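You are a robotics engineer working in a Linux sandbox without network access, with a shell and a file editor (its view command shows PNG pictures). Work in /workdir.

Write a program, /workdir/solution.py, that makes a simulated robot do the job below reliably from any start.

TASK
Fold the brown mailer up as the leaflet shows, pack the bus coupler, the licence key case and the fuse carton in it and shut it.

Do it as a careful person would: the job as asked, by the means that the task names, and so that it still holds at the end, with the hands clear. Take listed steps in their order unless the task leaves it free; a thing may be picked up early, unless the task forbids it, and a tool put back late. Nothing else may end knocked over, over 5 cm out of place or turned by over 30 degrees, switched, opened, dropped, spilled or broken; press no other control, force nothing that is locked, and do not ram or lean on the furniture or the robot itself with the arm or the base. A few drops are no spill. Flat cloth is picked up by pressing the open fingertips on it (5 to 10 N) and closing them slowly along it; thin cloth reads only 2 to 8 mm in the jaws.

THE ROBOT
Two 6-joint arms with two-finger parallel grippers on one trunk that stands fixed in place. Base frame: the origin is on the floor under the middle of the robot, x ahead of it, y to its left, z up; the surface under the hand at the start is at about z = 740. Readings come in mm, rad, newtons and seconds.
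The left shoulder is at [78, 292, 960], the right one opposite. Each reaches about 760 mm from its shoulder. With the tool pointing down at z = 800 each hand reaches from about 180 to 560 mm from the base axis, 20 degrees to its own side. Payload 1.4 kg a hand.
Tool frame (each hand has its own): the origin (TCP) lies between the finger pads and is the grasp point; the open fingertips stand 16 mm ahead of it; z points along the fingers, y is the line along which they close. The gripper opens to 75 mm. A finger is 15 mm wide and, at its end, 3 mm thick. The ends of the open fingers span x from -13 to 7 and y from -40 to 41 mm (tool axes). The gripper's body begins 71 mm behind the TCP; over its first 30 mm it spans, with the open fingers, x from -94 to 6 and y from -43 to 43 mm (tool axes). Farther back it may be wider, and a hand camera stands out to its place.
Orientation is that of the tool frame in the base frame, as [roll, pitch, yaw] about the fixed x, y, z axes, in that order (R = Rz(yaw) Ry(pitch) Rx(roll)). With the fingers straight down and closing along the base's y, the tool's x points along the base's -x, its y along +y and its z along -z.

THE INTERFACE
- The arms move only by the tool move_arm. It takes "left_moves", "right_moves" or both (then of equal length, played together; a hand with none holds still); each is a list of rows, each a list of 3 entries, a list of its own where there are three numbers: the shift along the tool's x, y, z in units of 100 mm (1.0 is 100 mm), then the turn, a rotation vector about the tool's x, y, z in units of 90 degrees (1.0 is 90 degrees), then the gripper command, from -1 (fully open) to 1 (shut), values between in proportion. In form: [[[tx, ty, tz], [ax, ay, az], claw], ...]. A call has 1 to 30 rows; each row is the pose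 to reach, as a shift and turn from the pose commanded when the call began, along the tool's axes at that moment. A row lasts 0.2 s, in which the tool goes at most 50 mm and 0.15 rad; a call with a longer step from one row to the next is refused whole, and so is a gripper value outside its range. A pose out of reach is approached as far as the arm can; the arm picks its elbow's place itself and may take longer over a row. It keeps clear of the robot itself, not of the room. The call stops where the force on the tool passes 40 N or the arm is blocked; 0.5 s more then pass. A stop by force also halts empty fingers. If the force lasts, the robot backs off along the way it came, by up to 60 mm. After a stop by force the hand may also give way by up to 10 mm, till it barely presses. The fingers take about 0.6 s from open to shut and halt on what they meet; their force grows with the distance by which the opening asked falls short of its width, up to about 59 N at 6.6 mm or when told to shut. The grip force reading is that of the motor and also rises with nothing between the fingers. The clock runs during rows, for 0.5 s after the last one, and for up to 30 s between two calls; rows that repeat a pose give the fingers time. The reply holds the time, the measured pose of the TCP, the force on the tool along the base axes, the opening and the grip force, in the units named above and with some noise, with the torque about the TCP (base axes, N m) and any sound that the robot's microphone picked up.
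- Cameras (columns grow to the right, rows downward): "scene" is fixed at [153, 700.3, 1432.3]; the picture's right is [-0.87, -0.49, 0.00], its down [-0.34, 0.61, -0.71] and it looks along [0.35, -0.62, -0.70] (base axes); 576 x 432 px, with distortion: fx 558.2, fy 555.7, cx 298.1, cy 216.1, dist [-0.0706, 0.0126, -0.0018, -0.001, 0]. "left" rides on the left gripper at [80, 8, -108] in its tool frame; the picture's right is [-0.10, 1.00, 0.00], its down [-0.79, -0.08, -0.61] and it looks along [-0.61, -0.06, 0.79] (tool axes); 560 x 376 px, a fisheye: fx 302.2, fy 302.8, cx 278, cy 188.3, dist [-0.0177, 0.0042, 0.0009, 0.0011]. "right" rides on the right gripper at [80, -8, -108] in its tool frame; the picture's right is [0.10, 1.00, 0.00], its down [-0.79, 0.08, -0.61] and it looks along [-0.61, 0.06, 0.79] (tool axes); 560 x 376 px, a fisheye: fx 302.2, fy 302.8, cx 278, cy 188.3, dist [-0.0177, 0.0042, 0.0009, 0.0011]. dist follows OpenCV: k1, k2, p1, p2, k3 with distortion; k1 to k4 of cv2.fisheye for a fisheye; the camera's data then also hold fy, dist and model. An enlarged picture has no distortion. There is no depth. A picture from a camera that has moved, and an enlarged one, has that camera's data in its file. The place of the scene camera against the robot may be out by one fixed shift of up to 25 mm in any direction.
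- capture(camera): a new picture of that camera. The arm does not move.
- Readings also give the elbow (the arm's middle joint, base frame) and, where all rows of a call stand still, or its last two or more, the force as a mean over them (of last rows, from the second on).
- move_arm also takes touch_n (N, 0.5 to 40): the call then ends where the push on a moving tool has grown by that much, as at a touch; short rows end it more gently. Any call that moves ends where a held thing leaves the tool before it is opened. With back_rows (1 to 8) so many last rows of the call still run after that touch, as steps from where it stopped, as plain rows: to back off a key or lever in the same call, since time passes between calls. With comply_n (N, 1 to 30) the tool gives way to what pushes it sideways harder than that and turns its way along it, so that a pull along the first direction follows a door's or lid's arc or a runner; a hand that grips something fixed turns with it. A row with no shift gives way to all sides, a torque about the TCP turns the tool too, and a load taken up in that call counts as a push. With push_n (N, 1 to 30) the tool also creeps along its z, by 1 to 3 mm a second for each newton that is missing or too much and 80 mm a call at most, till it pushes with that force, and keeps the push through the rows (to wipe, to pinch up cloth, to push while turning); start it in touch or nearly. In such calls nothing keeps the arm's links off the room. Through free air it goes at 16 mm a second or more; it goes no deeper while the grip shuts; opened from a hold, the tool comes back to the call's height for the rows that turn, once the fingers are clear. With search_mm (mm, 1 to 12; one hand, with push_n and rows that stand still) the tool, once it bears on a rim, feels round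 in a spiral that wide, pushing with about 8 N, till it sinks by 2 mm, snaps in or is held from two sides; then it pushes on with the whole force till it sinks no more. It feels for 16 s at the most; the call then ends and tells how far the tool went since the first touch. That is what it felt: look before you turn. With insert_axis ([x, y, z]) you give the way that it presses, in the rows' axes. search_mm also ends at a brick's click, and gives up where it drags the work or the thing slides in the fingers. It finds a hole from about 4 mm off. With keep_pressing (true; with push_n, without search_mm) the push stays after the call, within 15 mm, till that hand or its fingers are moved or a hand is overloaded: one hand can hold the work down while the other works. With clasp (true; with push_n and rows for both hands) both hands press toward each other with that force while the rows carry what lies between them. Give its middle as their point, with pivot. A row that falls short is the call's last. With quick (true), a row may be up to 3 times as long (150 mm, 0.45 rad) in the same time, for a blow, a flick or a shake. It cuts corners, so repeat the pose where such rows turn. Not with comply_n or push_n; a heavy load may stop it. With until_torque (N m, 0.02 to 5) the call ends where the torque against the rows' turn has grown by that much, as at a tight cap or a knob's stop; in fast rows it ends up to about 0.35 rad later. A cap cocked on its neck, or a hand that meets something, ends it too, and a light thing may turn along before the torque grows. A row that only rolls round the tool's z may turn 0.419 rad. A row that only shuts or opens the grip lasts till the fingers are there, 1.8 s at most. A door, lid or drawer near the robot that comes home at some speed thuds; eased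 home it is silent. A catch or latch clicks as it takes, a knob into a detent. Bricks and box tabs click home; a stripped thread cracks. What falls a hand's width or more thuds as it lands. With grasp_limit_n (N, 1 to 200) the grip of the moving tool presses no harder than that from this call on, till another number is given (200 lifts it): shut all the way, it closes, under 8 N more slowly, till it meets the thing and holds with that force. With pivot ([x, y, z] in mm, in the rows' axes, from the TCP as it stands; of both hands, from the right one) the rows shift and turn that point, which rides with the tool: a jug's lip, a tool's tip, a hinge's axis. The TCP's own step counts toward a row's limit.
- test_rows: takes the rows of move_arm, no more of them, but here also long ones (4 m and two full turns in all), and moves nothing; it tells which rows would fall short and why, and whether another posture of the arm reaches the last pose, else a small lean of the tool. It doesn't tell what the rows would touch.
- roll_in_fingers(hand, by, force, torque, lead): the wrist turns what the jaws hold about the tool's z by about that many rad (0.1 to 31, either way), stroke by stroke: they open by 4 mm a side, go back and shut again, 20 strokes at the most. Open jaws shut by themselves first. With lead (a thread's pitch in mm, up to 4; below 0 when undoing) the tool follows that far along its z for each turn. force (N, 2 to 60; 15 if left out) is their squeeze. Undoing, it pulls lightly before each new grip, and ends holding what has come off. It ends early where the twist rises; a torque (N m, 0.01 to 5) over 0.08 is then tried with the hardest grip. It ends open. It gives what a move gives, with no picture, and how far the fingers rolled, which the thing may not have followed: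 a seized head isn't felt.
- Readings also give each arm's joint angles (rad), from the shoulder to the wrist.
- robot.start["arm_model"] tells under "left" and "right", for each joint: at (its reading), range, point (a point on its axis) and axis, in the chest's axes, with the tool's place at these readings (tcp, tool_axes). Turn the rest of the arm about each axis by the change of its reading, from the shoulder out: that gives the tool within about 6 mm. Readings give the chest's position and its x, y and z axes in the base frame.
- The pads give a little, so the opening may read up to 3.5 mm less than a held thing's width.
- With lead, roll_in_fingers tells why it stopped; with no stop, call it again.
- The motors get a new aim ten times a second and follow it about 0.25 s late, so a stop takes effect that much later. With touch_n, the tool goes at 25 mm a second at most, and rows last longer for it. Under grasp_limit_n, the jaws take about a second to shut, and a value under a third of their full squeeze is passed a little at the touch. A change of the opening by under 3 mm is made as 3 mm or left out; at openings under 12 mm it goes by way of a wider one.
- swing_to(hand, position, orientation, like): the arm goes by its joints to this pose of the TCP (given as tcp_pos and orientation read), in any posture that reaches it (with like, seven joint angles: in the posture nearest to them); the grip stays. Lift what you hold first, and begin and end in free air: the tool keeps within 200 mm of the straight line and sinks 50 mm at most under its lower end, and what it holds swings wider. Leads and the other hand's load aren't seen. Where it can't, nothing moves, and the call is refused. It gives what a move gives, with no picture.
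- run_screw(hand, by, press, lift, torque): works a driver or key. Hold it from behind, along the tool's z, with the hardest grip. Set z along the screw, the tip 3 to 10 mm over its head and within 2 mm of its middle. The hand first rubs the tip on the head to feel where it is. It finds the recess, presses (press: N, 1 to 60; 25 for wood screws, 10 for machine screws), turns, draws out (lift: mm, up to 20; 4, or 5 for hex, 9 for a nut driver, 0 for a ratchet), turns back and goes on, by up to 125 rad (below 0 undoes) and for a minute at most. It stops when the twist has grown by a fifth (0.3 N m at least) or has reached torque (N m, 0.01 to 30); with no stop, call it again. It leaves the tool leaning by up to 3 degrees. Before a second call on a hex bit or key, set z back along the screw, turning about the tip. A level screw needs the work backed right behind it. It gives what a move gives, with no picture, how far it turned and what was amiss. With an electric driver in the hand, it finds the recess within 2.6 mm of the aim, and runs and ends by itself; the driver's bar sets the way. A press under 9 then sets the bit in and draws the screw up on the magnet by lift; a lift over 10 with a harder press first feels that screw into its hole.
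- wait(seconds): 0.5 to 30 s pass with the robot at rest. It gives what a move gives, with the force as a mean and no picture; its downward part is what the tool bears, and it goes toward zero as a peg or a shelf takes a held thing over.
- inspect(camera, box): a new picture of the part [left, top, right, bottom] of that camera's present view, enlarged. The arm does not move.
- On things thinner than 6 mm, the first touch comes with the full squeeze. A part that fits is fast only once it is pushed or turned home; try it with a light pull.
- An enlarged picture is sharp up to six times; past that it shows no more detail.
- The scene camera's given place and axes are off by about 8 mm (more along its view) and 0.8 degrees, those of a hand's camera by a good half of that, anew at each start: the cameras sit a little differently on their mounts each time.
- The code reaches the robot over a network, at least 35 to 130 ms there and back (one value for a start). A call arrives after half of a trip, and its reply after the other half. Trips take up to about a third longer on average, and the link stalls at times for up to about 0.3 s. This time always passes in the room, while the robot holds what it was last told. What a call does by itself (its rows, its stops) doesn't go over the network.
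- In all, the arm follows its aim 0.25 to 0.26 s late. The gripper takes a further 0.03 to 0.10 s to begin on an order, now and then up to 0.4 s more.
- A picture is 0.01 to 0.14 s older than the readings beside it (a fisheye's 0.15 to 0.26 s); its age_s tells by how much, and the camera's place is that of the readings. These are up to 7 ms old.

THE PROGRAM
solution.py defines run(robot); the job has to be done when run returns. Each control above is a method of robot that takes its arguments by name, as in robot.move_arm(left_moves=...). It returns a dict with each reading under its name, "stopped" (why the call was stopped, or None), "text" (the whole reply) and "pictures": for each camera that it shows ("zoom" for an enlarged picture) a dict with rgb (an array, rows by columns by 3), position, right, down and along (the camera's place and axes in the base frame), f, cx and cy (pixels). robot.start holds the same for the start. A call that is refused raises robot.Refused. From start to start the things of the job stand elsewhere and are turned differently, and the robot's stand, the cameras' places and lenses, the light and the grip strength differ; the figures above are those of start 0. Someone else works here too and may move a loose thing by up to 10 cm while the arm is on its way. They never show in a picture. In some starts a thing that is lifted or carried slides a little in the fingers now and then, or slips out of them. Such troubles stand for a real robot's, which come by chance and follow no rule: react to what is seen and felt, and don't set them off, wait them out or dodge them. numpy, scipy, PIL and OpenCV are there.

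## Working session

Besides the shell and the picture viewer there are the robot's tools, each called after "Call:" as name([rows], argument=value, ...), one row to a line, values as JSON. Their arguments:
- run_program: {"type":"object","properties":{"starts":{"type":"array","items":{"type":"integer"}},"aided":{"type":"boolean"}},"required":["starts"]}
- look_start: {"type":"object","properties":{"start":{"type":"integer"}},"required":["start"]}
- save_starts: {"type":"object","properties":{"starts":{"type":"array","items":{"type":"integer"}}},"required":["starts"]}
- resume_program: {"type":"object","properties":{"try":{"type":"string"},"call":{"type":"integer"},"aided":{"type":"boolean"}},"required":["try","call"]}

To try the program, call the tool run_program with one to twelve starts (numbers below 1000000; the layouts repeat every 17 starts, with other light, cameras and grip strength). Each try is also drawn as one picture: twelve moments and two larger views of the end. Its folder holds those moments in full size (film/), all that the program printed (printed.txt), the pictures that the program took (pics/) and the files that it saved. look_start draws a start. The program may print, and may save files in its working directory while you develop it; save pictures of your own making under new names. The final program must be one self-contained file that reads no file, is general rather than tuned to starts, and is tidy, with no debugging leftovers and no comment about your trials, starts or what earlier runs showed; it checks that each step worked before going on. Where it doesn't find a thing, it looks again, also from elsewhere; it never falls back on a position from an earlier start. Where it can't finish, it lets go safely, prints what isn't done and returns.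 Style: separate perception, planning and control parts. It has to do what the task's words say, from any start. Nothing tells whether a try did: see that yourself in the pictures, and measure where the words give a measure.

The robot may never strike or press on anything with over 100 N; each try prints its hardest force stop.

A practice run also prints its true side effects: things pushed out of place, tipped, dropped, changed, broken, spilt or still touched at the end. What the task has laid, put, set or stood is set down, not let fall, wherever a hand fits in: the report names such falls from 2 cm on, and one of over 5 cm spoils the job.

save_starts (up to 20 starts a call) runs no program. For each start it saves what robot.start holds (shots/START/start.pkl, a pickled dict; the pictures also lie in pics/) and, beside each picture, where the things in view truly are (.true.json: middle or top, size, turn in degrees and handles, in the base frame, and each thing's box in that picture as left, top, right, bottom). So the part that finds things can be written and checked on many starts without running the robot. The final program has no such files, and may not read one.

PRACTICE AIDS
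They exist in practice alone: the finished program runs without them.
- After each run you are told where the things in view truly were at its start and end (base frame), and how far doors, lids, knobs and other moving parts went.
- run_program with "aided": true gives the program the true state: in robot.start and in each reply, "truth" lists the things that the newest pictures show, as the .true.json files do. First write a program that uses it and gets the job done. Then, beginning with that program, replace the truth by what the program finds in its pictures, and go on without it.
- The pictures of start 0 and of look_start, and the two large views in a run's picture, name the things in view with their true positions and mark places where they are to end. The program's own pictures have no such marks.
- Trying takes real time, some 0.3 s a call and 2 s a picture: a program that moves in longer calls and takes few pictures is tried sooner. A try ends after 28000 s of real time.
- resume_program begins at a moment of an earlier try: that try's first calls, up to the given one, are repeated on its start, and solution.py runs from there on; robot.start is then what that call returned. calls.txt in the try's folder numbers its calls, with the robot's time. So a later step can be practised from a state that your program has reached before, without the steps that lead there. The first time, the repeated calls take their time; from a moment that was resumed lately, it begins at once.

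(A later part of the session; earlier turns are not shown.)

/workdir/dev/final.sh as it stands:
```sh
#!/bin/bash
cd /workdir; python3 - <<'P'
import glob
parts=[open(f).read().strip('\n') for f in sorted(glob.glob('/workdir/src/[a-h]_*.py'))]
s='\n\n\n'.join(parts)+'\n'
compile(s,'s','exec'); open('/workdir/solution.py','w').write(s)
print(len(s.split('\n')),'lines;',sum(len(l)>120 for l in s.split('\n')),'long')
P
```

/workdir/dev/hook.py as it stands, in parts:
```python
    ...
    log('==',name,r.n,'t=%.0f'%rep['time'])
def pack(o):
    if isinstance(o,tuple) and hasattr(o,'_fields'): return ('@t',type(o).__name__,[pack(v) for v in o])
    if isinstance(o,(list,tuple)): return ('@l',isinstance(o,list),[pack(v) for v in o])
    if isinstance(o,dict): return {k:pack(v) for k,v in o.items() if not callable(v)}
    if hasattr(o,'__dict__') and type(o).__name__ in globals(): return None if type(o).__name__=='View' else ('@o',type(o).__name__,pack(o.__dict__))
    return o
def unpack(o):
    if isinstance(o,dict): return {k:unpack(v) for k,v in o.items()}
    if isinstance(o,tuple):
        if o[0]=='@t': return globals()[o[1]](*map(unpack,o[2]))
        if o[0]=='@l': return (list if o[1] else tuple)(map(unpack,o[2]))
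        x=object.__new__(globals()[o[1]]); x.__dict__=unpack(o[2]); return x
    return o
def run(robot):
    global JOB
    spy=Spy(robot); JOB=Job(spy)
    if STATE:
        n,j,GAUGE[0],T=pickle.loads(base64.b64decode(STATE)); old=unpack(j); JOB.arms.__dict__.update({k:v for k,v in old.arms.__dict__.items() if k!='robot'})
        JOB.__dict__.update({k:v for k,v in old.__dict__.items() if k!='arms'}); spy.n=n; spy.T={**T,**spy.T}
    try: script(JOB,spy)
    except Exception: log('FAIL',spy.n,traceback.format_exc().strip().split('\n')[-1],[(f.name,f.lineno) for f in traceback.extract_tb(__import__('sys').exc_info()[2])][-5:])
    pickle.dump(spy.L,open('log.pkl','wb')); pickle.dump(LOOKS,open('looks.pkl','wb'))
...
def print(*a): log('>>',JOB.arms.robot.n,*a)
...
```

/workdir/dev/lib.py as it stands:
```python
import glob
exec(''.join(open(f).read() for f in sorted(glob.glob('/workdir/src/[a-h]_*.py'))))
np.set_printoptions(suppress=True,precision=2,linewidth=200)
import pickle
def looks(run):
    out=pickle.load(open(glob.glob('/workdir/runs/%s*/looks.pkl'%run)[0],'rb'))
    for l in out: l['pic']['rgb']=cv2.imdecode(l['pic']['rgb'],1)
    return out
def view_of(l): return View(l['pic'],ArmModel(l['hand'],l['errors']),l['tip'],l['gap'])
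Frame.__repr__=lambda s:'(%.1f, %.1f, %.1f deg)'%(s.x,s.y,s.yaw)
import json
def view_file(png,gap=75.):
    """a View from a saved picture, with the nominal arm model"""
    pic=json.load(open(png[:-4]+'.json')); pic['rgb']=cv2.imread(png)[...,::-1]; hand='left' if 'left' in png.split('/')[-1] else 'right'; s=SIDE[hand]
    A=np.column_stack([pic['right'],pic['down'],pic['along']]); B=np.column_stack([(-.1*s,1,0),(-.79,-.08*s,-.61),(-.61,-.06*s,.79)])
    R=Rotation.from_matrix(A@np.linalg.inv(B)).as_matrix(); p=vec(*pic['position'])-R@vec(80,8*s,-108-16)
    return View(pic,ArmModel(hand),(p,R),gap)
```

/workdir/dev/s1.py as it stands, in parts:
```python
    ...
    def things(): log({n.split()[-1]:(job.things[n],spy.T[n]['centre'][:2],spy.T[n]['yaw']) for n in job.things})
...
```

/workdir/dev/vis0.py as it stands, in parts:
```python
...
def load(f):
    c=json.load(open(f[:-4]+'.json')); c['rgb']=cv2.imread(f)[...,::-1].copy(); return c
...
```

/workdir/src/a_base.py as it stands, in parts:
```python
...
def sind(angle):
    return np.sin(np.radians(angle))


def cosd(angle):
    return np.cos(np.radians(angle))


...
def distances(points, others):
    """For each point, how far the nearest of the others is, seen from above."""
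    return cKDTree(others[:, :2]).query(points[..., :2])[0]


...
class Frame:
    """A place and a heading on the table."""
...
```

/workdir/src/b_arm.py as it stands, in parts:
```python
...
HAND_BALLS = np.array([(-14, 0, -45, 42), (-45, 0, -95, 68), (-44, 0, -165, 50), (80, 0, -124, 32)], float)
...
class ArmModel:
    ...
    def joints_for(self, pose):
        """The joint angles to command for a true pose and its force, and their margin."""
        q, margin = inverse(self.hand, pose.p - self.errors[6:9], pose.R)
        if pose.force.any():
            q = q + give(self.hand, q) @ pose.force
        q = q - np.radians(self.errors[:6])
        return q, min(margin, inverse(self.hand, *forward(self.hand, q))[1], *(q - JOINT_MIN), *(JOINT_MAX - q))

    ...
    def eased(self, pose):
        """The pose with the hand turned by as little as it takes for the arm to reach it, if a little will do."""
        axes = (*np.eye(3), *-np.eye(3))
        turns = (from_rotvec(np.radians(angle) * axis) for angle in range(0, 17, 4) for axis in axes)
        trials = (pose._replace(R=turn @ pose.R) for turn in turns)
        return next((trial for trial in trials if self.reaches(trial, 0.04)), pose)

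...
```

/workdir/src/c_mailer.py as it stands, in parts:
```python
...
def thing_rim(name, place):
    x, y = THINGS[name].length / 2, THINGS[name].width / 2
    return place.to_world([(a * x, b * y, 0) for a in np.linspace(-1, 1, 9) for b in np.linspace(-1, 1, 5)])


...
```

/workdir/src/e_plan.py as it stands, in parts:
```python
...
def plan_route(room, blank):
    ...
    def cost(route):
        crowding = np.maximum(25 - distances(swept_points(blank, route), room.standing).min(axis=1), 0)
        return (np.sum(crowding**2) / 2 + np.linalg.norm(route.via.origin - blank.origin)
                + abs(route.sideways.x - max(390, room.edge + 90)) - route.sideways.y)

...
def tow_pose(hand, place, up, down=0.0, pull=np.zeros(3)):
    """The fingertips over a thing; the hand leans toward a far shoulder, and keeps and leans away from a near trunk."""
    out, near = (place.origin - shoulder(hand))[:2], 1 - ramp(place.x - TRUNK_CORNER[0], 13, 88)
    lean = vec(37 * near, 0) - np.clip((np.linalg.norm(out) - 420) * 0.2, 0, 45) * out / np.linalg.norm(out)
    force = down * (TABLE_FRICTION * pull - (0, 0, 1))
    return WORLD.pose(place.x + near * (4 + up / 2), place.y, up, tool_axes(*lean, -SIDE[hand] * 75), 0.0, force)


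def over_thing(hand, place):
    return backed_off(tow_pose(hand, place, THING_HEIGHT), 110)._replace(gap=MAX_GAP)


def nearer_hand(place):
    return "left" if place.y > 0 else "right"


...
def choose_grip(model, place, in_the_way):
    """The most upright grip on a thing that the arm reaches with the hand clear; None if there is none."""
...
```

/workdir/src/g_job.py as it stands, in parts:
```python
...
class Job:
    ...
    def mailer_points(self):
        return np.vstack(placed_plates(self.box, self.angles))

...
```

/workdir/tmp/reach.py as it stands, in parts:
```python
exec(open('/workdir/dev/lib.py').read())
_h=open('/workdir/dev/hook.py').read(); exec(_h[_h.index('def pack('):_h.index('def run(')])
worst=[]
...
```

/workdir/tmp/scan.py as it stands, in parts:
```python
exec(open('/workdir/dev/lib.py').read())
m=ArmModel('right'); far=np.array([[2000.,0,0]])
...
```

```bash
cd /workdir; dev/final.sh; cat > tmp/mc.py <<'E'
exec(open('/workdir/dev/lib.py').read())
_h=open('/workdir/dev/hook.py').read(); exec(_h[_h.index('def pack('):_h.index('def run(')])
rng=np.random.default_rng(0); seen={}
for f in sorted(glob.glob('/workdir/runs/0[89]*/cp_roll_sides.pkl')+glob.glob('/workdir/runs/1*/cp_roll_sides.pkl'))[::-1]:
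    s=int(f.split('start')[1].split('/')[0])%17
    if s not in seen: seen[s]=f
print(sorted(seen)); from collections import Counter; C=Counter(); bad=[]
for s,f in sorted(seen.items()):
    J=unpack(pickle.load(open(f,'rb'))[1]); M=J.mailer_points(); way_=np.vstack([M,J.room.standing])
    for name,pl in J.things.items():
        for k in range(10):
            a=rng.uniform(0,360); r=rng.uniform(60,100); p=Frame(pl.x+r*cosd(a),pl.y+r*sind(a),pl.yaw+rng.uniform(-20,20))
            rim=thing_rim(name,p); flat=lambda P:P*(1,1,0)
            if rim[:,0].min()<J.room.edge+10 or distances(flat(rim),flat(way_)).min()<10: continue
            h=nearer_hand(p); m=J.arms.models[h]; C['all']+=1
            if choose_grip(m,p,way_): C['grip']+=1; continue
            ps=[m.eased(q) for q in (over_thing(h,p),tow_pose(h,p,45),tow_pose(h,p,11,3.5))]
            reach=min(m.joints_for(q)[1] for q in ps); cm=min(np.min(cKDTree(M).query(q.p+HAND_BALLS[:,:3]@q.R.T)[0]-HAND_BALLS[:,3]) for q in ps); cs=min(np.min(cKDTree(J.room.standing).query(q.p+HAND_BALLS[:,:3]@q.R.T)[0]-HAND_BALLS[:,3]) for q in ps)
            k='reach' if reach<0.015 else 'mailer' if cm<-5 else 'standing' if cs<-15 else 'tow'; C[k]+=1
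            if k!='tow': bad.append((s,k,round(p.x),round(p.y),round(reach,2),round(cm),round(cs)))
print(C); print(bad)
E
time python3 tmp/mc.py
```

```text
2045 lines; 0 long
[0, 1, 2, 3, 4, 5, 6, 8, 9, 10, 11, 12, 13, 14, 15, 16]
Counter({'all': 309, 'grip': 194, 'tow': 114, 'mailer': 1})
[(15, 'mailer', 630, -118, np.float64(0.65), -23, 123)]
real	0m9.499s
user	0m9.500s
sys	0m0.104s
```

```bash
cd /workdir; cp solution.py bak/solution_106.py; cp -r src bak/src_106; grep -c STATE solution.py
```

```text
0
```

Call:
run_program(starts=[162,163,164,165,166,167,168,169,170,171,172,173])

```text
start 162: the program ran to its end; ended at 990 s after 461 calls; force stops 0; side effects: none; picture: runs/106_start162/film.png
truly, at the start (base frame, mm): brown mailer middle [403.0, 153.0, 741.0], turned -62.0 degrees; bus coupler middle [359.0, -181.0, 748.0], turned -37.0 degrees; brown mailer inside top [407.0, 155.0, 743.0], turned -62.0 degrees; licence key case middle [547.0, -155.0, 748.0], turned -163.0 degrees; fuse carton middle [697.0, 395.0, 748.0], turned 154.0 degrees; brown mailer left outer wall middle [345.0, 262.0, 741.0], turned to -0.0 degrees (shut 90.0, open 0.0); brown mailer left wall top middle [326.0, 297.0, 741.0], turned to -0.0 degrees (shut 90.0, open 0.0); brown mailer left inner wall middle [309.0, 330.0, 741.0], turned to -0.0 degrees (shut 90.0, open 0.0); brown mailer left front ear middle [277.0, 208.0, 741.0], turned to -0.0 degrees (shut 90.0, open 0.0); brown mailer left back ear middle [428.0, 288.0, 741.0], turned to 0.0 degrees (shut 90.0, open 0.0); brown mailer right front ear middle [379.0, 18.0, 741.0], turned to -0.0 degrees (shut 90.0, open 0.0); brown mailer front wall middle [327.0, 112.0, 741.0], turned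 to 0.0 degrees (shut 90.0, open 0.0); brown mailer back wall middle [480.0, 194.0, 741.0], turned to -0.0 degrees (shut 90.0, open 0.0); brown mailer left lid wing middle [506.0, 325.0, 741.0], turned to 0.0 degrees (shut 90.0, open 0.0); brown mailer right outer wall middle [462.0, 44.0, 741.0], turned to -0.0 degrees (shut 90.0, open 0.0); brown mailer right wall top middle [480.0, 9.0, 741.0], turned to -0.0 degrees (shut 90.0, open 0.0)
truly, at the end (base frame, mm): brown mailer middle [399.0, 0.0, 741.0], turned -87.0 degrees; brown mailer inside top [403.0, 0.0, 743.0], turned -87.0 degrees; licence key case middle [402.0, 1.0, 767.0], turned -84.0 degrees; fuse carton middle [401.0, -2.0, 783.0], turned 97.0 degrees; earplugs middle [302.0, -460.0, 762.0], turned -90.0 degrees; folded blue t-shirt middle [496.0, -412.0, 771.0], turned -89.0 degrees; brown mailer left wall top middle [394.0, 85.0, 813.0], turned to 89.9 degrees (shut 90.0, open 0.0); brown mailer right wall top middle [403.0, -85.0, 813.0], turned to 88.5 degrees (shut 90.0, open 0.0); folded blue t-shirt middle [498.0, -408.0, 750.0], turned -91.0 degrees; brown mailer left outer wall middle [394.0, 89.0, 777.0], turned to 89.6 degrees (shut 90.0, open 0.0); brown mailer left inner wall middle [395.0, 82.0, 778.0], turned to 89.5 degrees (shut 90.0, open 0.0); brown mailer left lid wing middle [397.0, 76.0, 784.0], turned to 91.9 degrees (shut 90.0, open 0.0); brown mailer right outer wall middle [404.0, -88.0, 777.0], turned to 89.6 degrees (shut 90.0, open 0.0); brown mailer right inner wall middle [403.0, -81.0, 778.0], turned to 91.0 degrees (shut 90.0, open 0.0); brown mailer right lid wing middle [405.0, -76.0, 784.0], turned to 90.7 degrees (shut 90.0, open 0.0); brown mailer lid middle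 [399.0, 0.0, 810.0], turned to 91.6 degrees (shut 90.0, open 0.0)
truly, parts that move: brown mailer left outer wall turns from 90 (shut) to 0 (open) degrees: -0 at the start, -0 to 90.3 on the way, 89.6 at the end; brown mailer left wall top turns from 90 (shut) to 0 (open) degrees: -0 at the start, -0 to 94.3 on the way, 89.9 at the end; brown mailer left inner wall turns from 90 (shut) to 0 (open) degrees: -0 at the start, -0 to 111.2 on the way, 89.5 at the end; brown mailer left front ear turns from 90 (shut) to 0 (open) degrees: -0 at the start, -7.9 to 158.6 on the way, 89.5 at the end; brown mailer left back ear turns from 90 (shut) to 0 (open) degrees: 0 at the start, -26.4 to 149 on the way, 89.5 at the end; brown mailer right front ear turns from 90 (shut) to 0 (open) degrees: -0 at the start, -7.9 to 148.8 on the way, 89.5 at the end; brown mailer front wall turns from 90 (shut) to 0 (open) degrees: 0 at the start, 0 to 138.9 on the way, 89.3 at the end; brown mailer back wall turns from 90 (shut) to 0 (open) degrees: -0 at the start, -0 to 146.1 on the way, 91 at the end
The mailer is folded, packed and shut.

start 163: the program ran to its end; ended at 997 s after 477 calls; force stops 0; side effects: none; picture: runs/106_start163/film.png
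truly, at the start (base frame, mm): brown mailer middle [407.0, 117.0, 741.0], turned -96.0 degrees; bus coupler middle [555.0, -187.0, 748.0], turned 165.0 degrees; brown mailer inside top [411.0, 117.0, 743.0], turned -96.0 degrees; licence key case middle [351.0, -192.0, 748.0], turned -108.0 degrees; fuse carton middle [566.0, 302.0, 748.0], turned -129.0 degrees; brown mailer left front ear middle [333.0, 233.0, 741.0], turned to -0.0 degrees (shut 90.0, open 0.0); brown mailer right inner wall middle [388.0, -83.0, 741.0], turned to -0.0 degrees (shut 90.0, open 0.0); brown mailer front wall middle [321.0, 126.0, 741.0], turned to 0.0 degrees (shut 90.0, open 0.0); brown mailer right wall top middle [391.0, -45.0, 741.0], turned to -0.0 degrees (shut 90.0, open 0.0); brown mailer left outer wall middle [419.0, 241.0, 741.0], turned to -0.0 degrees (shut 90.0, open 0.0); brown mailer right front ear middle [312.0, 18.0, 741.0], turned to -0.0 degrees (shut 90.0, open 0.0); brown mailer right outer wall middle [395.0, -6.0, 741.0], turned to -0.0 degrees (shut 90.0, open 0.0); brown mailer left wall top middle [423.0, 279.0, 741.0], turned to -0.0 degrees (shut 90.0, open 0.0); brown mailer left back ear middle [503.0, 216.0, 741.0], turned to 0.0 degrees (shut 90.0, open 0.0); brown mailer left inner wall middle [427.0, 317.0, 741.0], turned to -0.0 degrees (shut 90.0, open 0.0); brown mailer back wall middle [494.0, 109.0, 741.0], turned to -0.0 degrees (shut 90.0, open 0.0)
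truly, at the end (base frame, mm): brown mailer middle [401.0, 1.0, 741.0], turned -87.0 degrees; brown mailer inside top [405.0, 2.0, 743.0], turned -87.0 degrees; licence key case middle [403.0, 3.0, 767.0], turned -87.0 degrees; fuse carton middle [404.0, -3.0, 783.0], turned 93.0 degrees; earplugs middle [302.0, -460.0, 762.0], turned -90.0 degrees; brown mailer left wall top middle [397.0, 86.0, 813.0], turned to 87.1 degrees (shut 90.0, open 0.0); folded blue t-shirt middle [496.0, -412.0, 771.0], turned -89.0 degrees; brown mailer right wall top middle [405.0, -84.0, 813.0], turned to 88.4 degrees (shut 90.0, open 0.0); folded blue t-shirt middle [498.0, -408.0, 750.0], turned -91.0 degrees; brown mailer left outer wall middle [396.0, 90.0, 777.0], turned to 89.6 degrees (shut 90.0, open 0.0); brown mailer left inner wall middle [397.0, 83.0, 778.0], turned to 92.3 degrees (shut 90.0, open 0.0); brown mailer left lid wing middle [399.0, 78.0, 784.0], turned to 91.0 degrees (shut 90.0, open 0.0); brown mailer right outer wall middle [406.0, -87.0, 777.0], turned to 89.6 degrees (shut 90.0, open 0.0); brown mailer right inner wall middle [405.0, -80.0, 778.0], turned to 91.0 degrees (shut 90.0, open 0.0); brown mailer right lid wing middle [407.0, -75.0, 784.0], turned to 89.9 degrees (shut 90.0, open 0.0); brown mailer lid middle [401.0, 1.0, 810.0], turned to 91.6 degrees (shut 90.0, open 0.0)
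truly, parts that move: brown mailer left front ear turns from 90 (shut) to 0 (open) degrees: -0 at the start, -9.9 to 152.4 on the way, 89.5 at the end; brown mailer right inner wall turns from 90 (shut) to 0 (open) degrees: -0 at the start, -0.1 to 111.2 on the way, 91 at the end; brown mailer front wall turns from 90 (shut) to 0 (open) degrees: 0 at the start, 0 to 139.9 on the way, 89.3 at the end; brown mailer right wall top turns from 90 (shut) to 0 (open) degrees: -0 at the start, -0 to 94.7 on the way, 88.4 at the end; brown mailer left outer wall turns from 90 (shut) to 0 (open) degrees: -0 at the start, -0 to 90.3 on the way, 89.6 at the end; brown mailer right front ear turns from 90 (shut) to 0 (open) degrees: -0 at the start, -9.9 to 149.8 on the way, 89.5 at the end; brown mailer right outer wall turns from 90 (shut) to 0 (open) degrees: -0 at the start, -0 to 90.3 on the way, 89.6 at the end; brown mailer left wall top turns from 90 (shut) to 0 (open) degrees: -0 at the start, -0 to 93.8 on the way, 87.1 at the end
The mailer is folded, packed and shut.

start 164: the program ran to its end; ended at 1109 s after 557 calls; force stops 1, the hardest at 40 N; side effects: none; picture: runs/106_start164/film.png
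truly, at the start (base frame, mm): brown mailer middle [321.0, -25.0, 741.0], turned -61.0 degrees; bus coupler middle [292.0, -301.0, 748.0], turned 17.0 degrees; brown mailer inside top [324.0, -23.0, 743.0], turned -61.0 degrees; licence key case middle [429.0, -309.0, 748.0], turned -86.0 degrees; fuse carton middle [584.0, 208.0, 748.0], turned -153.0 degrees; brown mailer left outer wall middle [260.0, 84.0, 741.0], turned to -0.0 degrees (shut 90.0, open 0.0); brown mailer left front ear middle [193.0, 28.0, 741.0], turned to -0.0 degrees (shut 90.0, open 0.0); brown mailer left wall top middle [241.0, 117.0, 741.0], turned to -0.0 degrees (shut 90.0, open 0.0); brown mailer left back ear middle [342.0, 111.0, 741.0], turned to 0.0 degrees (shut 90.0, open 0.0); brown mailer front wall middle [245.0, -67.0, 741.0], turned to 0.0 degrees (shut 90.0, open 0.0); brown mailer left inner wall middle [222.0, 151.0, 741.0], turned to -0.0 degrees (shut 90.0, open 0.0); brown mailer back wall middle [397.0, 18.0, 741.0], turned to -0.0 degrees (shut 90.0, open 0.0); brown mailer right front ear middle [299.0, -160.0, 741.0], turned to -0.0 degrees (shut 90.0, open 0.0); brown mailer right wall top middle [400.0, -166.0, 741.0], turned to -0.0 degrees (shut 90.0, open 0.0); brown mailer right inner wall middle [419.0, -200.0, 741.0], turned to -0.0 degrees (shut 90.0, open 0.0); brown mailer right outer wall middle [381.0, -133.0, 741.0], turned to -0.0 degrees (shut 90.0, open 0.0)
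truly, at the end (base frame, mm): brown mailer middle [395.0, 2.0, 741.0], turned -88.0 degrees; brown mailer inside top [399.0, 2.0, 743.0], turned -88.0 degrees; licence key case middle [399.0, 3.0, 767.0], turned 93.0 degrees; fuse carton middle [397.0, -1.0, 783.0], turned 93.0 degrees; folded blue t-shirt middle [395.0, -512.0, 771.0], turned -89.0 degrees; earplugs middle [202.0, -560.0, 762.0], turned -90.0 degrees; brown mailer left wall top middle [392.0, 87.0, 812.0], turned to 91.0 degrees (shut 90.0, open 0.0); folded blue t-shirt middle [398.0, -508.0, 750.0], turned -91.0 degrees; brown mailer right wall top middle [398.0, -83.0, 813.0], turned to 89.7 degrees (shut 90.0, open 0.0); brown mailer left outer wall middle [391.0, 90.0, 777.0], turned to 89.6 degrees (shut 90.0, open 0.0); brown mailer left inner wall middle [392.0, 83.0, 778.0], turned to 88.4 degrees (shut 90.0, open 0.0); brown mailer right outer wall middle [399.0, -87.0, 777.0], turned to 89.6 degrees (shut 90.0, open 0.0); brown mailer left lid wing middle [394.0, 78.0, 784.0], turned to 91.5 degrees (shut 90.0, open 0.0); brown mailer right inner wall middle [398.0, -79.0, 778.0], turned to 89.8 degrees (shut 90.0, open 0.0); brown mailer right lid wing middle [400.0, -74.0, 784.0], turned to 91.8 degrees (shut 90.0, open 0.0); black terminal plug middle [465.0, 532.0, 751.0], turned -96.0 degrees
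truly, parts that move: brown mailer left outer wall turns from 90 (shut) to 0 (open) degrees: -0 at the start, -0 to 90.3 on the way, 89.6 at the end; brown mailer left front ear turns from 90 (shut) to 0 (open) degrees: -0 at the start, -9.9 to 154.1 on the way, 89.5 at the end; brown mailer left wall top turns from 90 (shut) to 0 (open) degrees: -0 at the start, -0 to 94.5 on the way, 91 at the end; brown mailer left back ear turns from 90 (shut) to 0 (open) degrees: 0 at the start, -25.7 to 150.9 on the way, 89.5 at the end; brown mailer front wall turns from 90 (shut) to 0 (open) degrees: 0 at the start, 0 to 139.9 on the way, 89.3 at the end; brown mailer left inner wall turns from 90 (shut) to 0 (open) degrees: -0 at the start, -0 to 110.9 on the way, 88.4 at the end; brown mailer back wall turns from 90 (shut) to 0 (open) degrees: -0 at the start, -0 to 145.9 on the way, 91.1 at the end; brown mailer right front ear turns from 90 (shut) to 0 (open) degrees: -0 at the start, -9.9 to 152.6 on the way, 89.5 at the end
Letting go while packing the bus coupler: stopped in row 1 (right hand): the held thing left the tool; the commanded pose is now the measured one
Letting go while packing the bus coupler: stopped in row 1 (right hand): the force on the tool passed its limit at 40 N (the readings are from after the stop); the commanded pose is now the measured one
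Letting go while packing the bus coupler: the jaws did not close on its sides
The mailer is folded, packed and shut.

start 165: the program ran to its end; ended at 1077 s after 511 calls; force stops 0; side effects: none; picture: runs/106_start165/film.png
truly, at the start (base frame, mm): brown mailer middle [506.0, 98.0, 741.0], turned 62.0 degrees; bus coupler middle [301.0, -159.0, 748.0], turned -120.0 degrees; brown mailer inside top [502.0, 100.0, 743.0], turned 62.0 degrees; licence key case middle [451.0, -189.0, 748.0], turned 101.0 degrees; fuse carton middle [547.0, 451.0, 748.0], turned 115.0 degrees; brown mailer lid middle [353.0, 178.0, 741.0], turned to -0.0 degrees (shut 90.0, open 0.0); brown mailer back wall middle [428.0, 138.0, 741.0], turned to -0.0 degrees (shut 90.0, open 0.0); brown mailer tuck flap middle [280.0, 215.0, 741.0], turned to -0.0 degrees (shut 90.0, open 0.0); brown mailer left lid wing middle [306.0, 86.0, 741.0], turned to 0.0 degrees (shut 90.0, open 0.0); brown mailer right lid wing middle [401.0, 269.0, 741.0], turned to 0.0 degrees (shut 90.0, open 0.0); brown mailer left back ear middle [380.0, 42.0, 741.0], turned to 0.0 degrees (shut 90.0, open 0.0); earplugs middle [302.0, -460.0, 762.0], turned -90.0 degrees; brown mailer right back ear middle [480.0, 233.0, 741.0], turned to 0.0 degrees (shut 90.0, open 0.0); brown mailer left outer wall middle [448.0, -12.0, 741.0], turned to -0.0 degrees (shut 90.0, open 0.0); brown mailer right outer wall middle [563.0, 208.0, 741.0], turned to -0.0 degrees (shut 90.0, open 0.0); brown mailer left wall top middle [430.0, -46.0, 741.0], turned to -0.0 degrees (shut 90.0, open 0.0)
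truly, at the end (base frame, mm): brown mailer middle [378.0, 7.0, 741.0], turned -86.0 degrees; brown mailer inside top [382.0, 7.0, 743.0], turned -86.0 degrees; licence key case middle [380.0, 6.0, 767.0], turned -87.0 degrees; fuse carton middle [381.0, -1.0, 783.0], turned 95.0 degrees; earplugs middle [302.0, -460.0, 762.0], turned -90.0 degrees; brown mailer left wall top middle [373.0, 92.0, 813.0], turned to 88.4 degrees (shut 90.0, open 0.0); brown mailer right wall top middle [384.0, -78.0, 813.0], turned to 89.0 degrees (shut 90.0, open 0.0); folded blue t-shirt middle [495.0, -412.0, 771.0], turned -89.0 degrees; brown mailer left outer wall middle [372.0, 95.0, 777.0], turned to 89.6 degrees (shut 90.0, open 0.0); brown mailer right outer wall middle [384.0, -82.0, 777.0], turned to 89.6 degrees (shut 90.0, open 0.0); brown mailer left inner wall middle [373.0, 88.0, 778.0], turned to 91.0 degrees (shut 90.0, open 0.0); brown mailer left lid wing middle [376.0, 83.0, 784.0], turned to 92.1 degrees (shut 90.0, open 0.0); folded blue t-shirt middle [498.0, -408.0, 750.0], turned -91.0 degrees; brown mailer right inner wall middle [384.0, -75.0, 778.0], turned to 90.4 degrees (shut 90.0, open 0.0); brown mailer right lid wing middle [386.0, -69.0, 784.0], turned to 91.6 degrees (shut 90.0, open 0.0); brown mailer lid middle [379.0, 7.0, 810.0], turned to 91.6 degrees (shut 90.0, open 0.0)
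truly, parts that move: brown mailer lid turns from 90 (shut) to 0 (open) degrees: -0 at the start, -8.4 to 91.6 on the way, 91.6 at the end; brown mailer back wall turns from 90 (shut) to 0 (open) degrees: -0 at the start, -0 to 147.1 on the way, 91 at the end; brown mailer tuck flap turns from 90 (shut) to 0 (open) degrees: -0 at the start, -0 to 121.4 on the way, 88 at the end; brown mailer left lid wing turns from 90 (shut) to 0 (open) degrees: 0 at the start, 0 to 156.4 on the way, 92.1 at the end; brown mailer right lid wing turns from 90 (shut) to 0 (open) degrees: 0 at the start, -0.2 to 156.4 on the way, 91.6 at the end; brown mailer left back ear turns from 90 (shut) to 0 (open) degrees: 0 at the start, -27.9 to 152.9 on the way, 89.5 at the end; brown mailer right back ear turns from 90 (shut) to 0 (open) degrees: 0 at the start, -27.9 to 143.3 on the way, 89.5 at the end; brown mailer left outer wall turns from 90 (shut) to 0 (open) degrees: -0 at the start, -0.1 to 90.3 on the way, 89.6 at the end
The mailer is folded, packed and shut.

start 166: the program ran to its end; ended at 958 s after 465 calls; force stops 0; side effects: none; picture: runs/106_start166/film.png
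truly, at the start (base frame, mm): brown mailer middle [463.0, 64.0, 741.0], turned 124.0 degrees; bus coupler middle [301.0, -253.0, 748.0], turned -111.0 degrees; brown mailer inside top [460.0, 62.0, 743.0], turned 124.0 degrees; licence key case middle [501.0, -250.0, 748.0], turned 60.0 degrees; fuse carton middle [461.0, 308.0, 748.0], turned 95.0 degrees; brown mailer left lid wing middle [380.0, -118.0, 741.0], turned to 0.0 degrees (shut 90.0, open 0.0); brown mailer tuck flap middle [254.0, -79.0, 741.0], turned to -0.0 degrees (shut 90.0, open 0.0); brown mailer lid middle [321.0, -33.0, 741.0], turned to -0.0 degrees (shut 90.0, open 0.0); brown mailer left back ear middle [453.0, -73.0, 741.0], turned to 0.0 degrees (shut 90.0, open 0.0); brown mailer back wall middle [391.0, 15.0, 741.0], turned to -0.0 degrees (shut 90.0, open 0.0); brown mailer right back ear middle [332.0, 105.0, 741.0], turned to 0.0 degrees (shut 90.0, open 0.0); brown mailer right wall top middle [371.0, 199.0, 741.0], turned to -0.0 degrees (shut 90.0, open 0.0); brown mailer right inner wall middle [350.0, 230.0, 741.0], turned to -0.0 degrees (shut 90.0, open 0.0); brown mailer right outer wall middle [393.0, 167.0, 741.0], turned to -0.0 degrees (shut 90.0, open 0.0); brown mailer right lid wing middle [263.0, 52.0, 741.0], turned to 0.0 degrees (shut 90.0, open 0.0); brown mailer right front ear middle [473.0, 201.0, 741.0], turned to -0.0 degrees (shut 90.0, open 0.0)
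truly, at the end (base frame, mm): brown mailer middle [405.0, 1.0, 741.0], turned -88.0 degrees; brown mailer inside top [409.0, 1.0, 743.0], turned -88.0 degrees; licence key case middle [408.0, 5.0, 767.0], turned 92.0 degrees; fuse carton middle [407.0, -7.0, 783.0], turned 92.0 degrees; folded blue t-shirt middle [396.0, -462.0, 771.0], turned -89.0 degrees; folded blue t-shirt middle [398.0, -458.0, 750.0], turned -91.0 degrees; earplugs middle [202.0, -510.0, 762.0], turned -90.0 degrees; brown mailer left wall top middle [402.0, 86.0, 813.0], turned to 90.3 degrees (shut 90.0, open 0.0); brown mailer right wall top middle [408.0, -84.0, 813.0], turned to 88.7 degrees (shut 90.0, open 0.0); brown mailer left outer wall middle [401.0, 90.0, 777.0], turned to 89.6 degrees (shut 90.0, open 0.0); brown mailer right outer wall middle [408.0, -87.0, 777.0], turned to 89.6 degrees (shut 90.0, open 0.0); brown mailer left inner wall middle [402.0, 82.0, 778.0], turned to 89.2 degrees (shut 90.0, open 0.0); brown mailer left lid wing middle [404.0, 78.0, 784.0], turned to 90.3 degrees (shut 90.0, open 0.0); brown mailer right inner wall middle [408.0, -80.0, 778.0], turned to 90.7 degrees (shut 90.0, open 0.0); brown mailer right lid wing middle [410.0, -75.0, 784.0], turned to 91.8 degrees (shut 90.0, open 0.0); black terminal plug middle [465.0, 582.0, 751.0], turned -96.0 degrees
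truly, parts that move: brown mailer left lid wing turns from 90 (shut) to 0 (open) degrees: 0 at the start, 0 to 157.2 on the way, 90.3 at the end; brown mailer tuck flap turns from 90 (shut) to 0 (open) degrees: -0 at the start, -0.1 to 123.2 on the way, 88 at the end; brown mailer lid turns from 90 (shut) to 0 (open) degrees: -0 at the start, -5.7 to 91.6 on the way, 91.6 at the end; brown mailer left back ear turns from 90 (shut) to 0 (open) degrees: 0 at the start, -24.8 to 151.9 on the way, 89.5 at the end; brown mailer back wall turns from 90 (shut) to 0 (open) degrees: -0 at the start, -0 to 145.6 on the way, 91.1 at the end; brown mailer right back ear turns from 90 (shut) to 0 (open) degrees: 0 at the start, -24.8 to 145.8 on the way, 89.5 at the end; brown mailer right wall top turns from 90 (shut) to 0 (open) degrees: -0 at the start, -0 to 95.2 on the way, 88.7 at the end; brown mailer right inner wall turns from 90 (shut) to 0 (open) degrees: -0 at the start, -0.1 to 111.4 on the way, 90.7 at the end
The mailer is folded, packed and shut.

start 167: the program ran to its end; ended at 965 s after 450 calls; force stops 0; side effects: none; picture: runs/106_start167/film.png
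truly, at the start (base frame, mm): brown mailer middle [437.0, -77.0, 741.0], turned -55.0 degrees; bus coupler middle [336.0, -365.0, 748.0], turned 114.0 degrees; brown mailer inside top [440.0, -74.0, 743.0], turned -55.0 degrees; licence key case middle [458.0, -339.0, 748.0], turned -165.0 degrees; fuse carton middle [471.0, 195.0, 748.0], turned -151.0 degrees; brown mailer right front ear middle [429.0, -214.0, 741.0], turned to -0.0 degrees (shut 90.0, open 0.0); brown mailer front wall middle [366.0, -127.0, 741.0], turned to 0.0 degrees (shut 90.0, open 0.0); brown mailer left inner wall middle [321.0, 87.0, 741.0], turned to -0.0 degrees (shut 90.0, open 0.0); brown mailer left wall top middle [343.0, 56.0, 741.0], turned to -0.0 degrees (shut 90.0, open 0.0); brown mailer left front ear middle [305.0, -38.0, 741.0], turned to -0.0 degrees (shut 90.0, open 0.0); brown mailer left outer wall middle [366.0, 25.0, 741.0], turned to -0.0 degrees (shut 90.0, open 0.0); brown mailer right outer wall middle [508.0, -178.0, 741.0], turned to -0.0 degrees (shut 90.0, open 0.0); brown mailer left back ear middle [445.0, 61.0, 741.0], turned to 0.0 degrees (shut 90.0, open 0.0); brown mailer right wall top middle [531.0, -210.0, 741.0], turned to -0.0 degrees (shut 90.0, open 0.0); brown mailer right inner wall middle [552.0, -241.0, 741.0], turned to -0.0 degrees (shut 90.0, open 0.0); brown mailer back wall middle [508.0, -27.0, 741.0], turned to -0.0 degrees (shut 90.0, open 0.0)
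truly, at the end (base frame, mm): brown mailer middle [392.0, 6.0, 741.0], turned -88.0 degrees; bus coupler middle [402.0, 5.0, 751.0], turned -87.0 degrees; brown mailer inside top [396.0, 6.0, 743.0], turned -88.0 degrees; licence key case middle [399.0, 7.0, 767.0], turned -85.0 degrees; fuse carton middle [400.0, 0.0, 783.0], turned 93.0 degrees; brown mailer left wall top middle [390.0, 91.0, 813.0], turned to 87.5 degrees (shut 90.0, open 0.0); brown mailer right wall top middle [395.0, -79.0, 813.0], turned to 89.7 degrees (shut 90.0, open 0.0); brown mailer left outer wall middle [389.0, 94.0, 777.0], turned to 89.6 degrees (shut 90.0, open 0.0); brown mailer left inner wall middle [390.0, 87.0, 778.0], turned to 91.9 degrees (shut 90.0, open 0.0); brown mailer left lid wing middle [392.0, 82.0, 784.0], turned to 91.6 degrees (shut 90.0, open 0.0); brown mailer right outer wall middle [395.0, -83.0, 777.0], turned to 89.6 degrees (shut 90.0, open 0.0); brown mailer right inner wall middle [395.0, -75.0, 778.0], turned to 89.7 degrees (shut 90.0, open 0.0); brown mailer right lid wing middle [397.0, -71.0, 784.0], turned to 90.7 degrees (shut 90.0, open 0.0); earplugs middle [302.0, -610.0, 762.0], turned -90.0 degrees; brown mailer lid middle [393.0, 6.0, 810.0], turned to 91.6 degrees (shut 90.0, open 0.0); folded blue t-shirt middle [495.0, -562.0, 771.0], turned -89.0 degrees
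truly, parts that move: brown mailer right front ear turns from 90 (shut) to 0 (open) degrees: -0 at the start, -7.2 to 151.8 on the way, 89.5 at the end; brown mailer front wall turns from 90 (shut) to 0 (open) degrees: 0 at the start, 0 to 138.6 on the way, 89.3 at the end; brown mailer left inner wall turns from 90 (shut) to 0 (open) degrees: -0 at the start, -0 to 111.3 on the way, 91.9 at the end; brown mailer left wall top turns from 90 (shut) to 0 (open) degrees: -0 at the start, -0 to 90.8 on the way, 87.5 at the end; brown mailer left front ear turns from 90 (shut) to 0 (open) degrees: -0 at the start, -7.2 to 155 on the way, 89.5 at the end; brown mailer left outer wall turns from 90 (shut) to 0 (open) degrees: -0 at the start, -0 to 90.2 on the way, 89.6 at the end; brown mailer right outer wall turns from 90 (shut) to 0 (open) degrees: -0 at the start, -0 to 90.4 on the way, 89.6 at the end; brown mailer left back ear turns from 90 (shut) to 0 (open) degrees: 0 at the start, -24.6 to 149 on the way, 89.5 at the end
The mailer is folded, packed and shut.

start 168: the program ran to its end; ended at 1044 s after 488 calls; force stops 0; side effects: none; picture: runs/106_start168/film.png
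truly, at the start (base frame, mm): brown mailer middle [450.0, -11.0, 741.0], turned -78.0 degrees; bus coupler middle [613.0, -157.0, 748.0], turned 20.0 degrees; brown mailer inside top [454.0, -10.0, 743.0], turned -78.0 degrees; licence key case middle [655.0, -274.0, 748.0], turned -55.0 degrees; fuse carton middle [491.0, 379.0, 748.0], turned 33.0 degrees; brown mailer left front ear middle [344.0, 76.0, 741.0], turned to -0.0 degrees (shut 90.0, open 0.0); brown mailer left outer wall middle [424.0, 111.0, 741.0], turned to -0.0 degrees (shut 90.0, open 0.0); brown mailer left wall top middle [416.0, 148.0, 741.0], turned to -0.0 degrees (shut 90.0, open 0.0); brown mailer front wall middle [366.0, -29.0, 741.0], turned to 0.0 degrees (shut 90.0, open 0.0); brown mailer left inner wall middle [408.0, 186.0, 741.0], turned to -0.0 degrees (shut 90.0, open 0.0); brown mailer left back ear middle [511.0, 113.0, 741.0], turned to 0.0 degrees (shut 90.0, open 0.0); earplugs middle [402.0, -510.0, 762.0], turned -90.0 degrees; brown mailer back wall middle [536.0, 8.0, 741.0], turned to -0.0 degrees (shut 90.0, open 0.0); brown mailer right front ear middle [390.0, -134.0, 741.0], turned to -0.0 degrees (shut 90.0, open 0.0); brown mailer right outer wall middle [477.0, -132.0, 741.0], turned to -0.0 degrees (shut 90.0, open 0.0); brown mailer left lid wing middle [596.0, 127.0, 741.0], turned to 0.0 degrees (shut 90.0, open 0.0)
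truly, at the end (base frame, mm): brown mailer middle [411.0, -5.0, 741.0], turned -88.0 degrees; brown mailer inside top [415.0, -5.0, 743.0], turned -88.0 degrees; licence key case middle [414.0, -1.0, 767.0], turned 92.0 degrees; fuse carton middle [411.0, -8.0, 783.0], turned -88.0 degrees; earplugs middle [402.0, -510.0, 762.0], turned -90.0 degrees; brown mailer right wall top middle [414.0, -90.0, 813.0], turned to 89.6 degrees (shut 90.0, open 0.0); brown mailer left wall top middle [409.0, 80.0, 813.0], turned to 89.2 degrees (shut 90.0, open 0.0); brown mailer left front ear middle [380.0, 79.0, 776.0], turned to 89.5 degrees (shut 90.0, open 0.0); brown mailer right outer wall middle [414.0, -94.0, 777.0], turned to 89.6 degrees (shut 90.0, open 0.0); brown mailer left outer wall middle [409.0, 83.0, 777.0], turned to 89.6 degrees (shut 90.0, open 0.0); brown mailer right inner wall middle [414.0, -86.0, 778.0], turned to 89.8 degrees (shut 90.0, open 0.0); brown mailer right lid wing middle [416.0, -81.0, 784.0], turned to 91.5 degrees (shut 90.0, open 0.0); brown mailer left inner wall middle [409.0, 76.0, 778.0], turned to 90.2 degrees (shut 90.0, open 0.0); brown mailer left lid wing middle [411.0, 71.0, 784.0], turned to 91.5 degrees (shut 90.0, open 0.0); brown mailer front wall middle [359.0, -7.0, 777.0], turned to 89.3 degrees (shut 90.0, open 0.0); brown mailer tuck flap middle [362.0, -7.0, 776.0], turned to 88.1 degrees (shut 90.0, open 0.0)
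truly, parts that move: brown mailer left front ear turns from 90 (shut) to 0 (open) degrees: -0 at the start, -8 to 157.8 on the way, 89.5 at the end; brown mailer left outer wall turns from 90 (shut) to 0 (open) degrees: -0 at the start, -0.5 to 90.3 on the way, 89.6 at the end; brown mailer left wall top turns from 90 (shut) to 0 (open) degrees: -0 at the start, -0 to 91.2 on the way, 89.2 at the end; brown mailer front wall turns from 90 (shut) to 0 (open) degrees: 0 at the start, 0 to 139 on the way, 89.3 at the end; brown mailer left inner wall turns from 90 (shut) to 0 (open) degrees: -0 at the start, -0 to 112.1 on the way, 90.2 at the end; brown mailer left back ear turns from 90 (shut) to 0 (open) degrees: 0 at the start, -22.7 to 147.3 on the way, 89.5 at the end; brown mailer back wall turns from 90 (shut) to 0 (open) degrees: -0 at the start, -0 to 144.8 on the way, 91.1 at the end; brown mailer right front ear turns from 90 (shut) to 0 (open) degrees: -0 at the start, -8 to 152.9 on the way, 89.5 at the end
Letting go while towing the bus coupler: the bus coupler no longer lies where it was seen
The mailer is folded, packed and shut.

start 169: the program ran to its end; ended at 986 s after 476 calls; force stops 0; side effects: none; picture: runs/106_start169/film.png
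truly, at the start (base frame, mm): brown mailer middle [294.0, -49.0, 741.0], turned -112.0 degrees; bus coupler middle [287.0, -300.0, 748.0], turned 95.0 degrees; brown mailer inside top [297.0, -50.0, 743.0], turned -112.0 degrees; licence key case middle [456.0, -303.0, 748.0], turned 50.0 degrees; fuse carton middle [599.0, 262.0, 748.0], turned -145.0 degrees; brown mailer right back ear middle [332.0, -181.0, 741.0], turned to 0.0 degrees (shut 90.0, open 0.0); brown mailer right lid wing middle [413.0, -209.0, 741.0], turned to 0.0 degrees (shut 90.0, open 0.0); brown mailer right outer wall middle [246.0, -163.0, 741.0], turned to -0.0 degrees (shut 90.0, open 0.0); brown mailer right wall top middle [231.0, -199.0, 741.0], turned to -0.0 degrees (shut 90.0, open 0.0); brown mailer right inner wall middle [217.0, -234.0, 741.0], turned to -0.0 degrees (shut 90.0, open 0.0); brown mailer back wall middle [374.0, -82.0, 741.0], turned to -0.0 degrees (shut 90.0, open 0.0); brown mailer left front ear middle [256.0, 84.0, 741.0], turned to -0.0 degrees (shut 90.0, open 0.0); brown mailer lid middle [453.0, -114.0, 741.0], turned to -0.0 degrees (shut 90.0, open 0.0); brown mailer left outer wall middle [341.0, 66.0, 741.0], turned to -0.0 degrees (shut 90.0, open 0.0); brown mailer front wall middle [214.0, -15.0, 741.0], turned to 0.0 degrees (shut 90.0, open 0.0); brown mailer left wall top middle [356.0, 102.0, 741.0], turned to -0.0 degrees (shut 90.0, open 0.0)
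truly, at the end (base frame, mm): brown mailer middle [395.0, 5.0, 741.0], turned -88.0 degrees; brown mailer inside top [399.0, 5.0, 743.0], turned -88.0 degrees; licence key case middle [397.0, 9.0, 767.0], turned 92.0 degrees; fuse carton middle [398.0, 0.0, 783.0], turned 94.0 degrees; brown mailer left wall top middle [393.0, 90.0, 813.0], turned to 88.7 degrees (shut 90.0, open 0.0); earplugs middle [252.0, -560.0, 762.0], turned -90.0 degrees; brown mailer right wall top middle [398.0, -80.0, 813.0], turned to 89.5 degrees (shut 90.0, open 0.0); folded blue t-shirt middle [445.0, -512.0, 771.0], turned -89.0 degrees; brown mailer left outer wall middle [392.0, 93.0, 777.0], turned to 89.6 degrees (shut 90.0, open 0.0); brown mailer left inner wall middle [393.0, 86.0, 778.0], turned to 90.7 degrees (shut 90.0, open 0.0); brown mailer left lid wing middle [395.0, 81.0, 784.0], turned to 91.3 degrees (shut 90.0, open 0.0); brown mailer right outer wall middle [398.0, -84.0, 777.0], turned to 89.6 degrees (shut 90.0, open 0.0); folded blue t-shirt middle [448.0, -508.0, 750.0], turned -91.0 degrees; brown mailer right inner wall middle [398.0, -76.0, 778.0], turned to 90.0 degrees (shut 90.0, open 0.0); brown mailer right lid wing middle [400.0, -72.0, 784.0], turned to 91.0 degrees (shut 90.0, open 0.0); brown mailer lid middle [395.0, 5.0, 810.0], turned to 91.6 degrees (shut 90.0, open 0.0)
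truly, parts that move: brown mailer right back ear turns from 90 (shut) to 0 (open) degrees: 0 at the start, -26.3 to 145.7 on the way, 89.5 at the end; brown mailer right lid wing turns from 90 (shut) to 0 (open) degrees: 0 at the start, 0 to 155.2 on the way, 91 at the end; brown mailer right outer wall turns from 90 (shut) to 0 (open) degrees: -0 at the start, -0 to 90.3 on the way, 89.6 at the end; brown mailer right wall top turns from 90 (shut) to 0 (open) degrees: -0 at the start, -0 to 96.1 on the way, 89.5 at the end; brown mailer right inner wall turns from 90 (shut) to 0 (open) degrees: -0 at the start, -0.1 to 110.4 on the way, 90 at the end; brown mailer back wall turns from 90 (shut) to 0 (open) degrees: -0 at the start, -0 to 146.1 on the way, 91.1 at the end; brown mailer left front ear turns from 90 (shut) to 0 (open) degrees: -0 at the start, -8.7 to 151.6 on the way, 89.5 at the end; brown mailer lid turns from 90 (shut) to 0 (open) degrees: -0 at the start, -7.3 to 91.6 on the way, 91.6 at the end
Letting go while towing the bus coupler: the bus coupler no longer lies where it was seen
The mailer is folded, packed and shut.

start 170: the program ran to its end; ended at 921 s after 451 calls; force stops 0; side effects: none; picture: runs/106_start170/film.png
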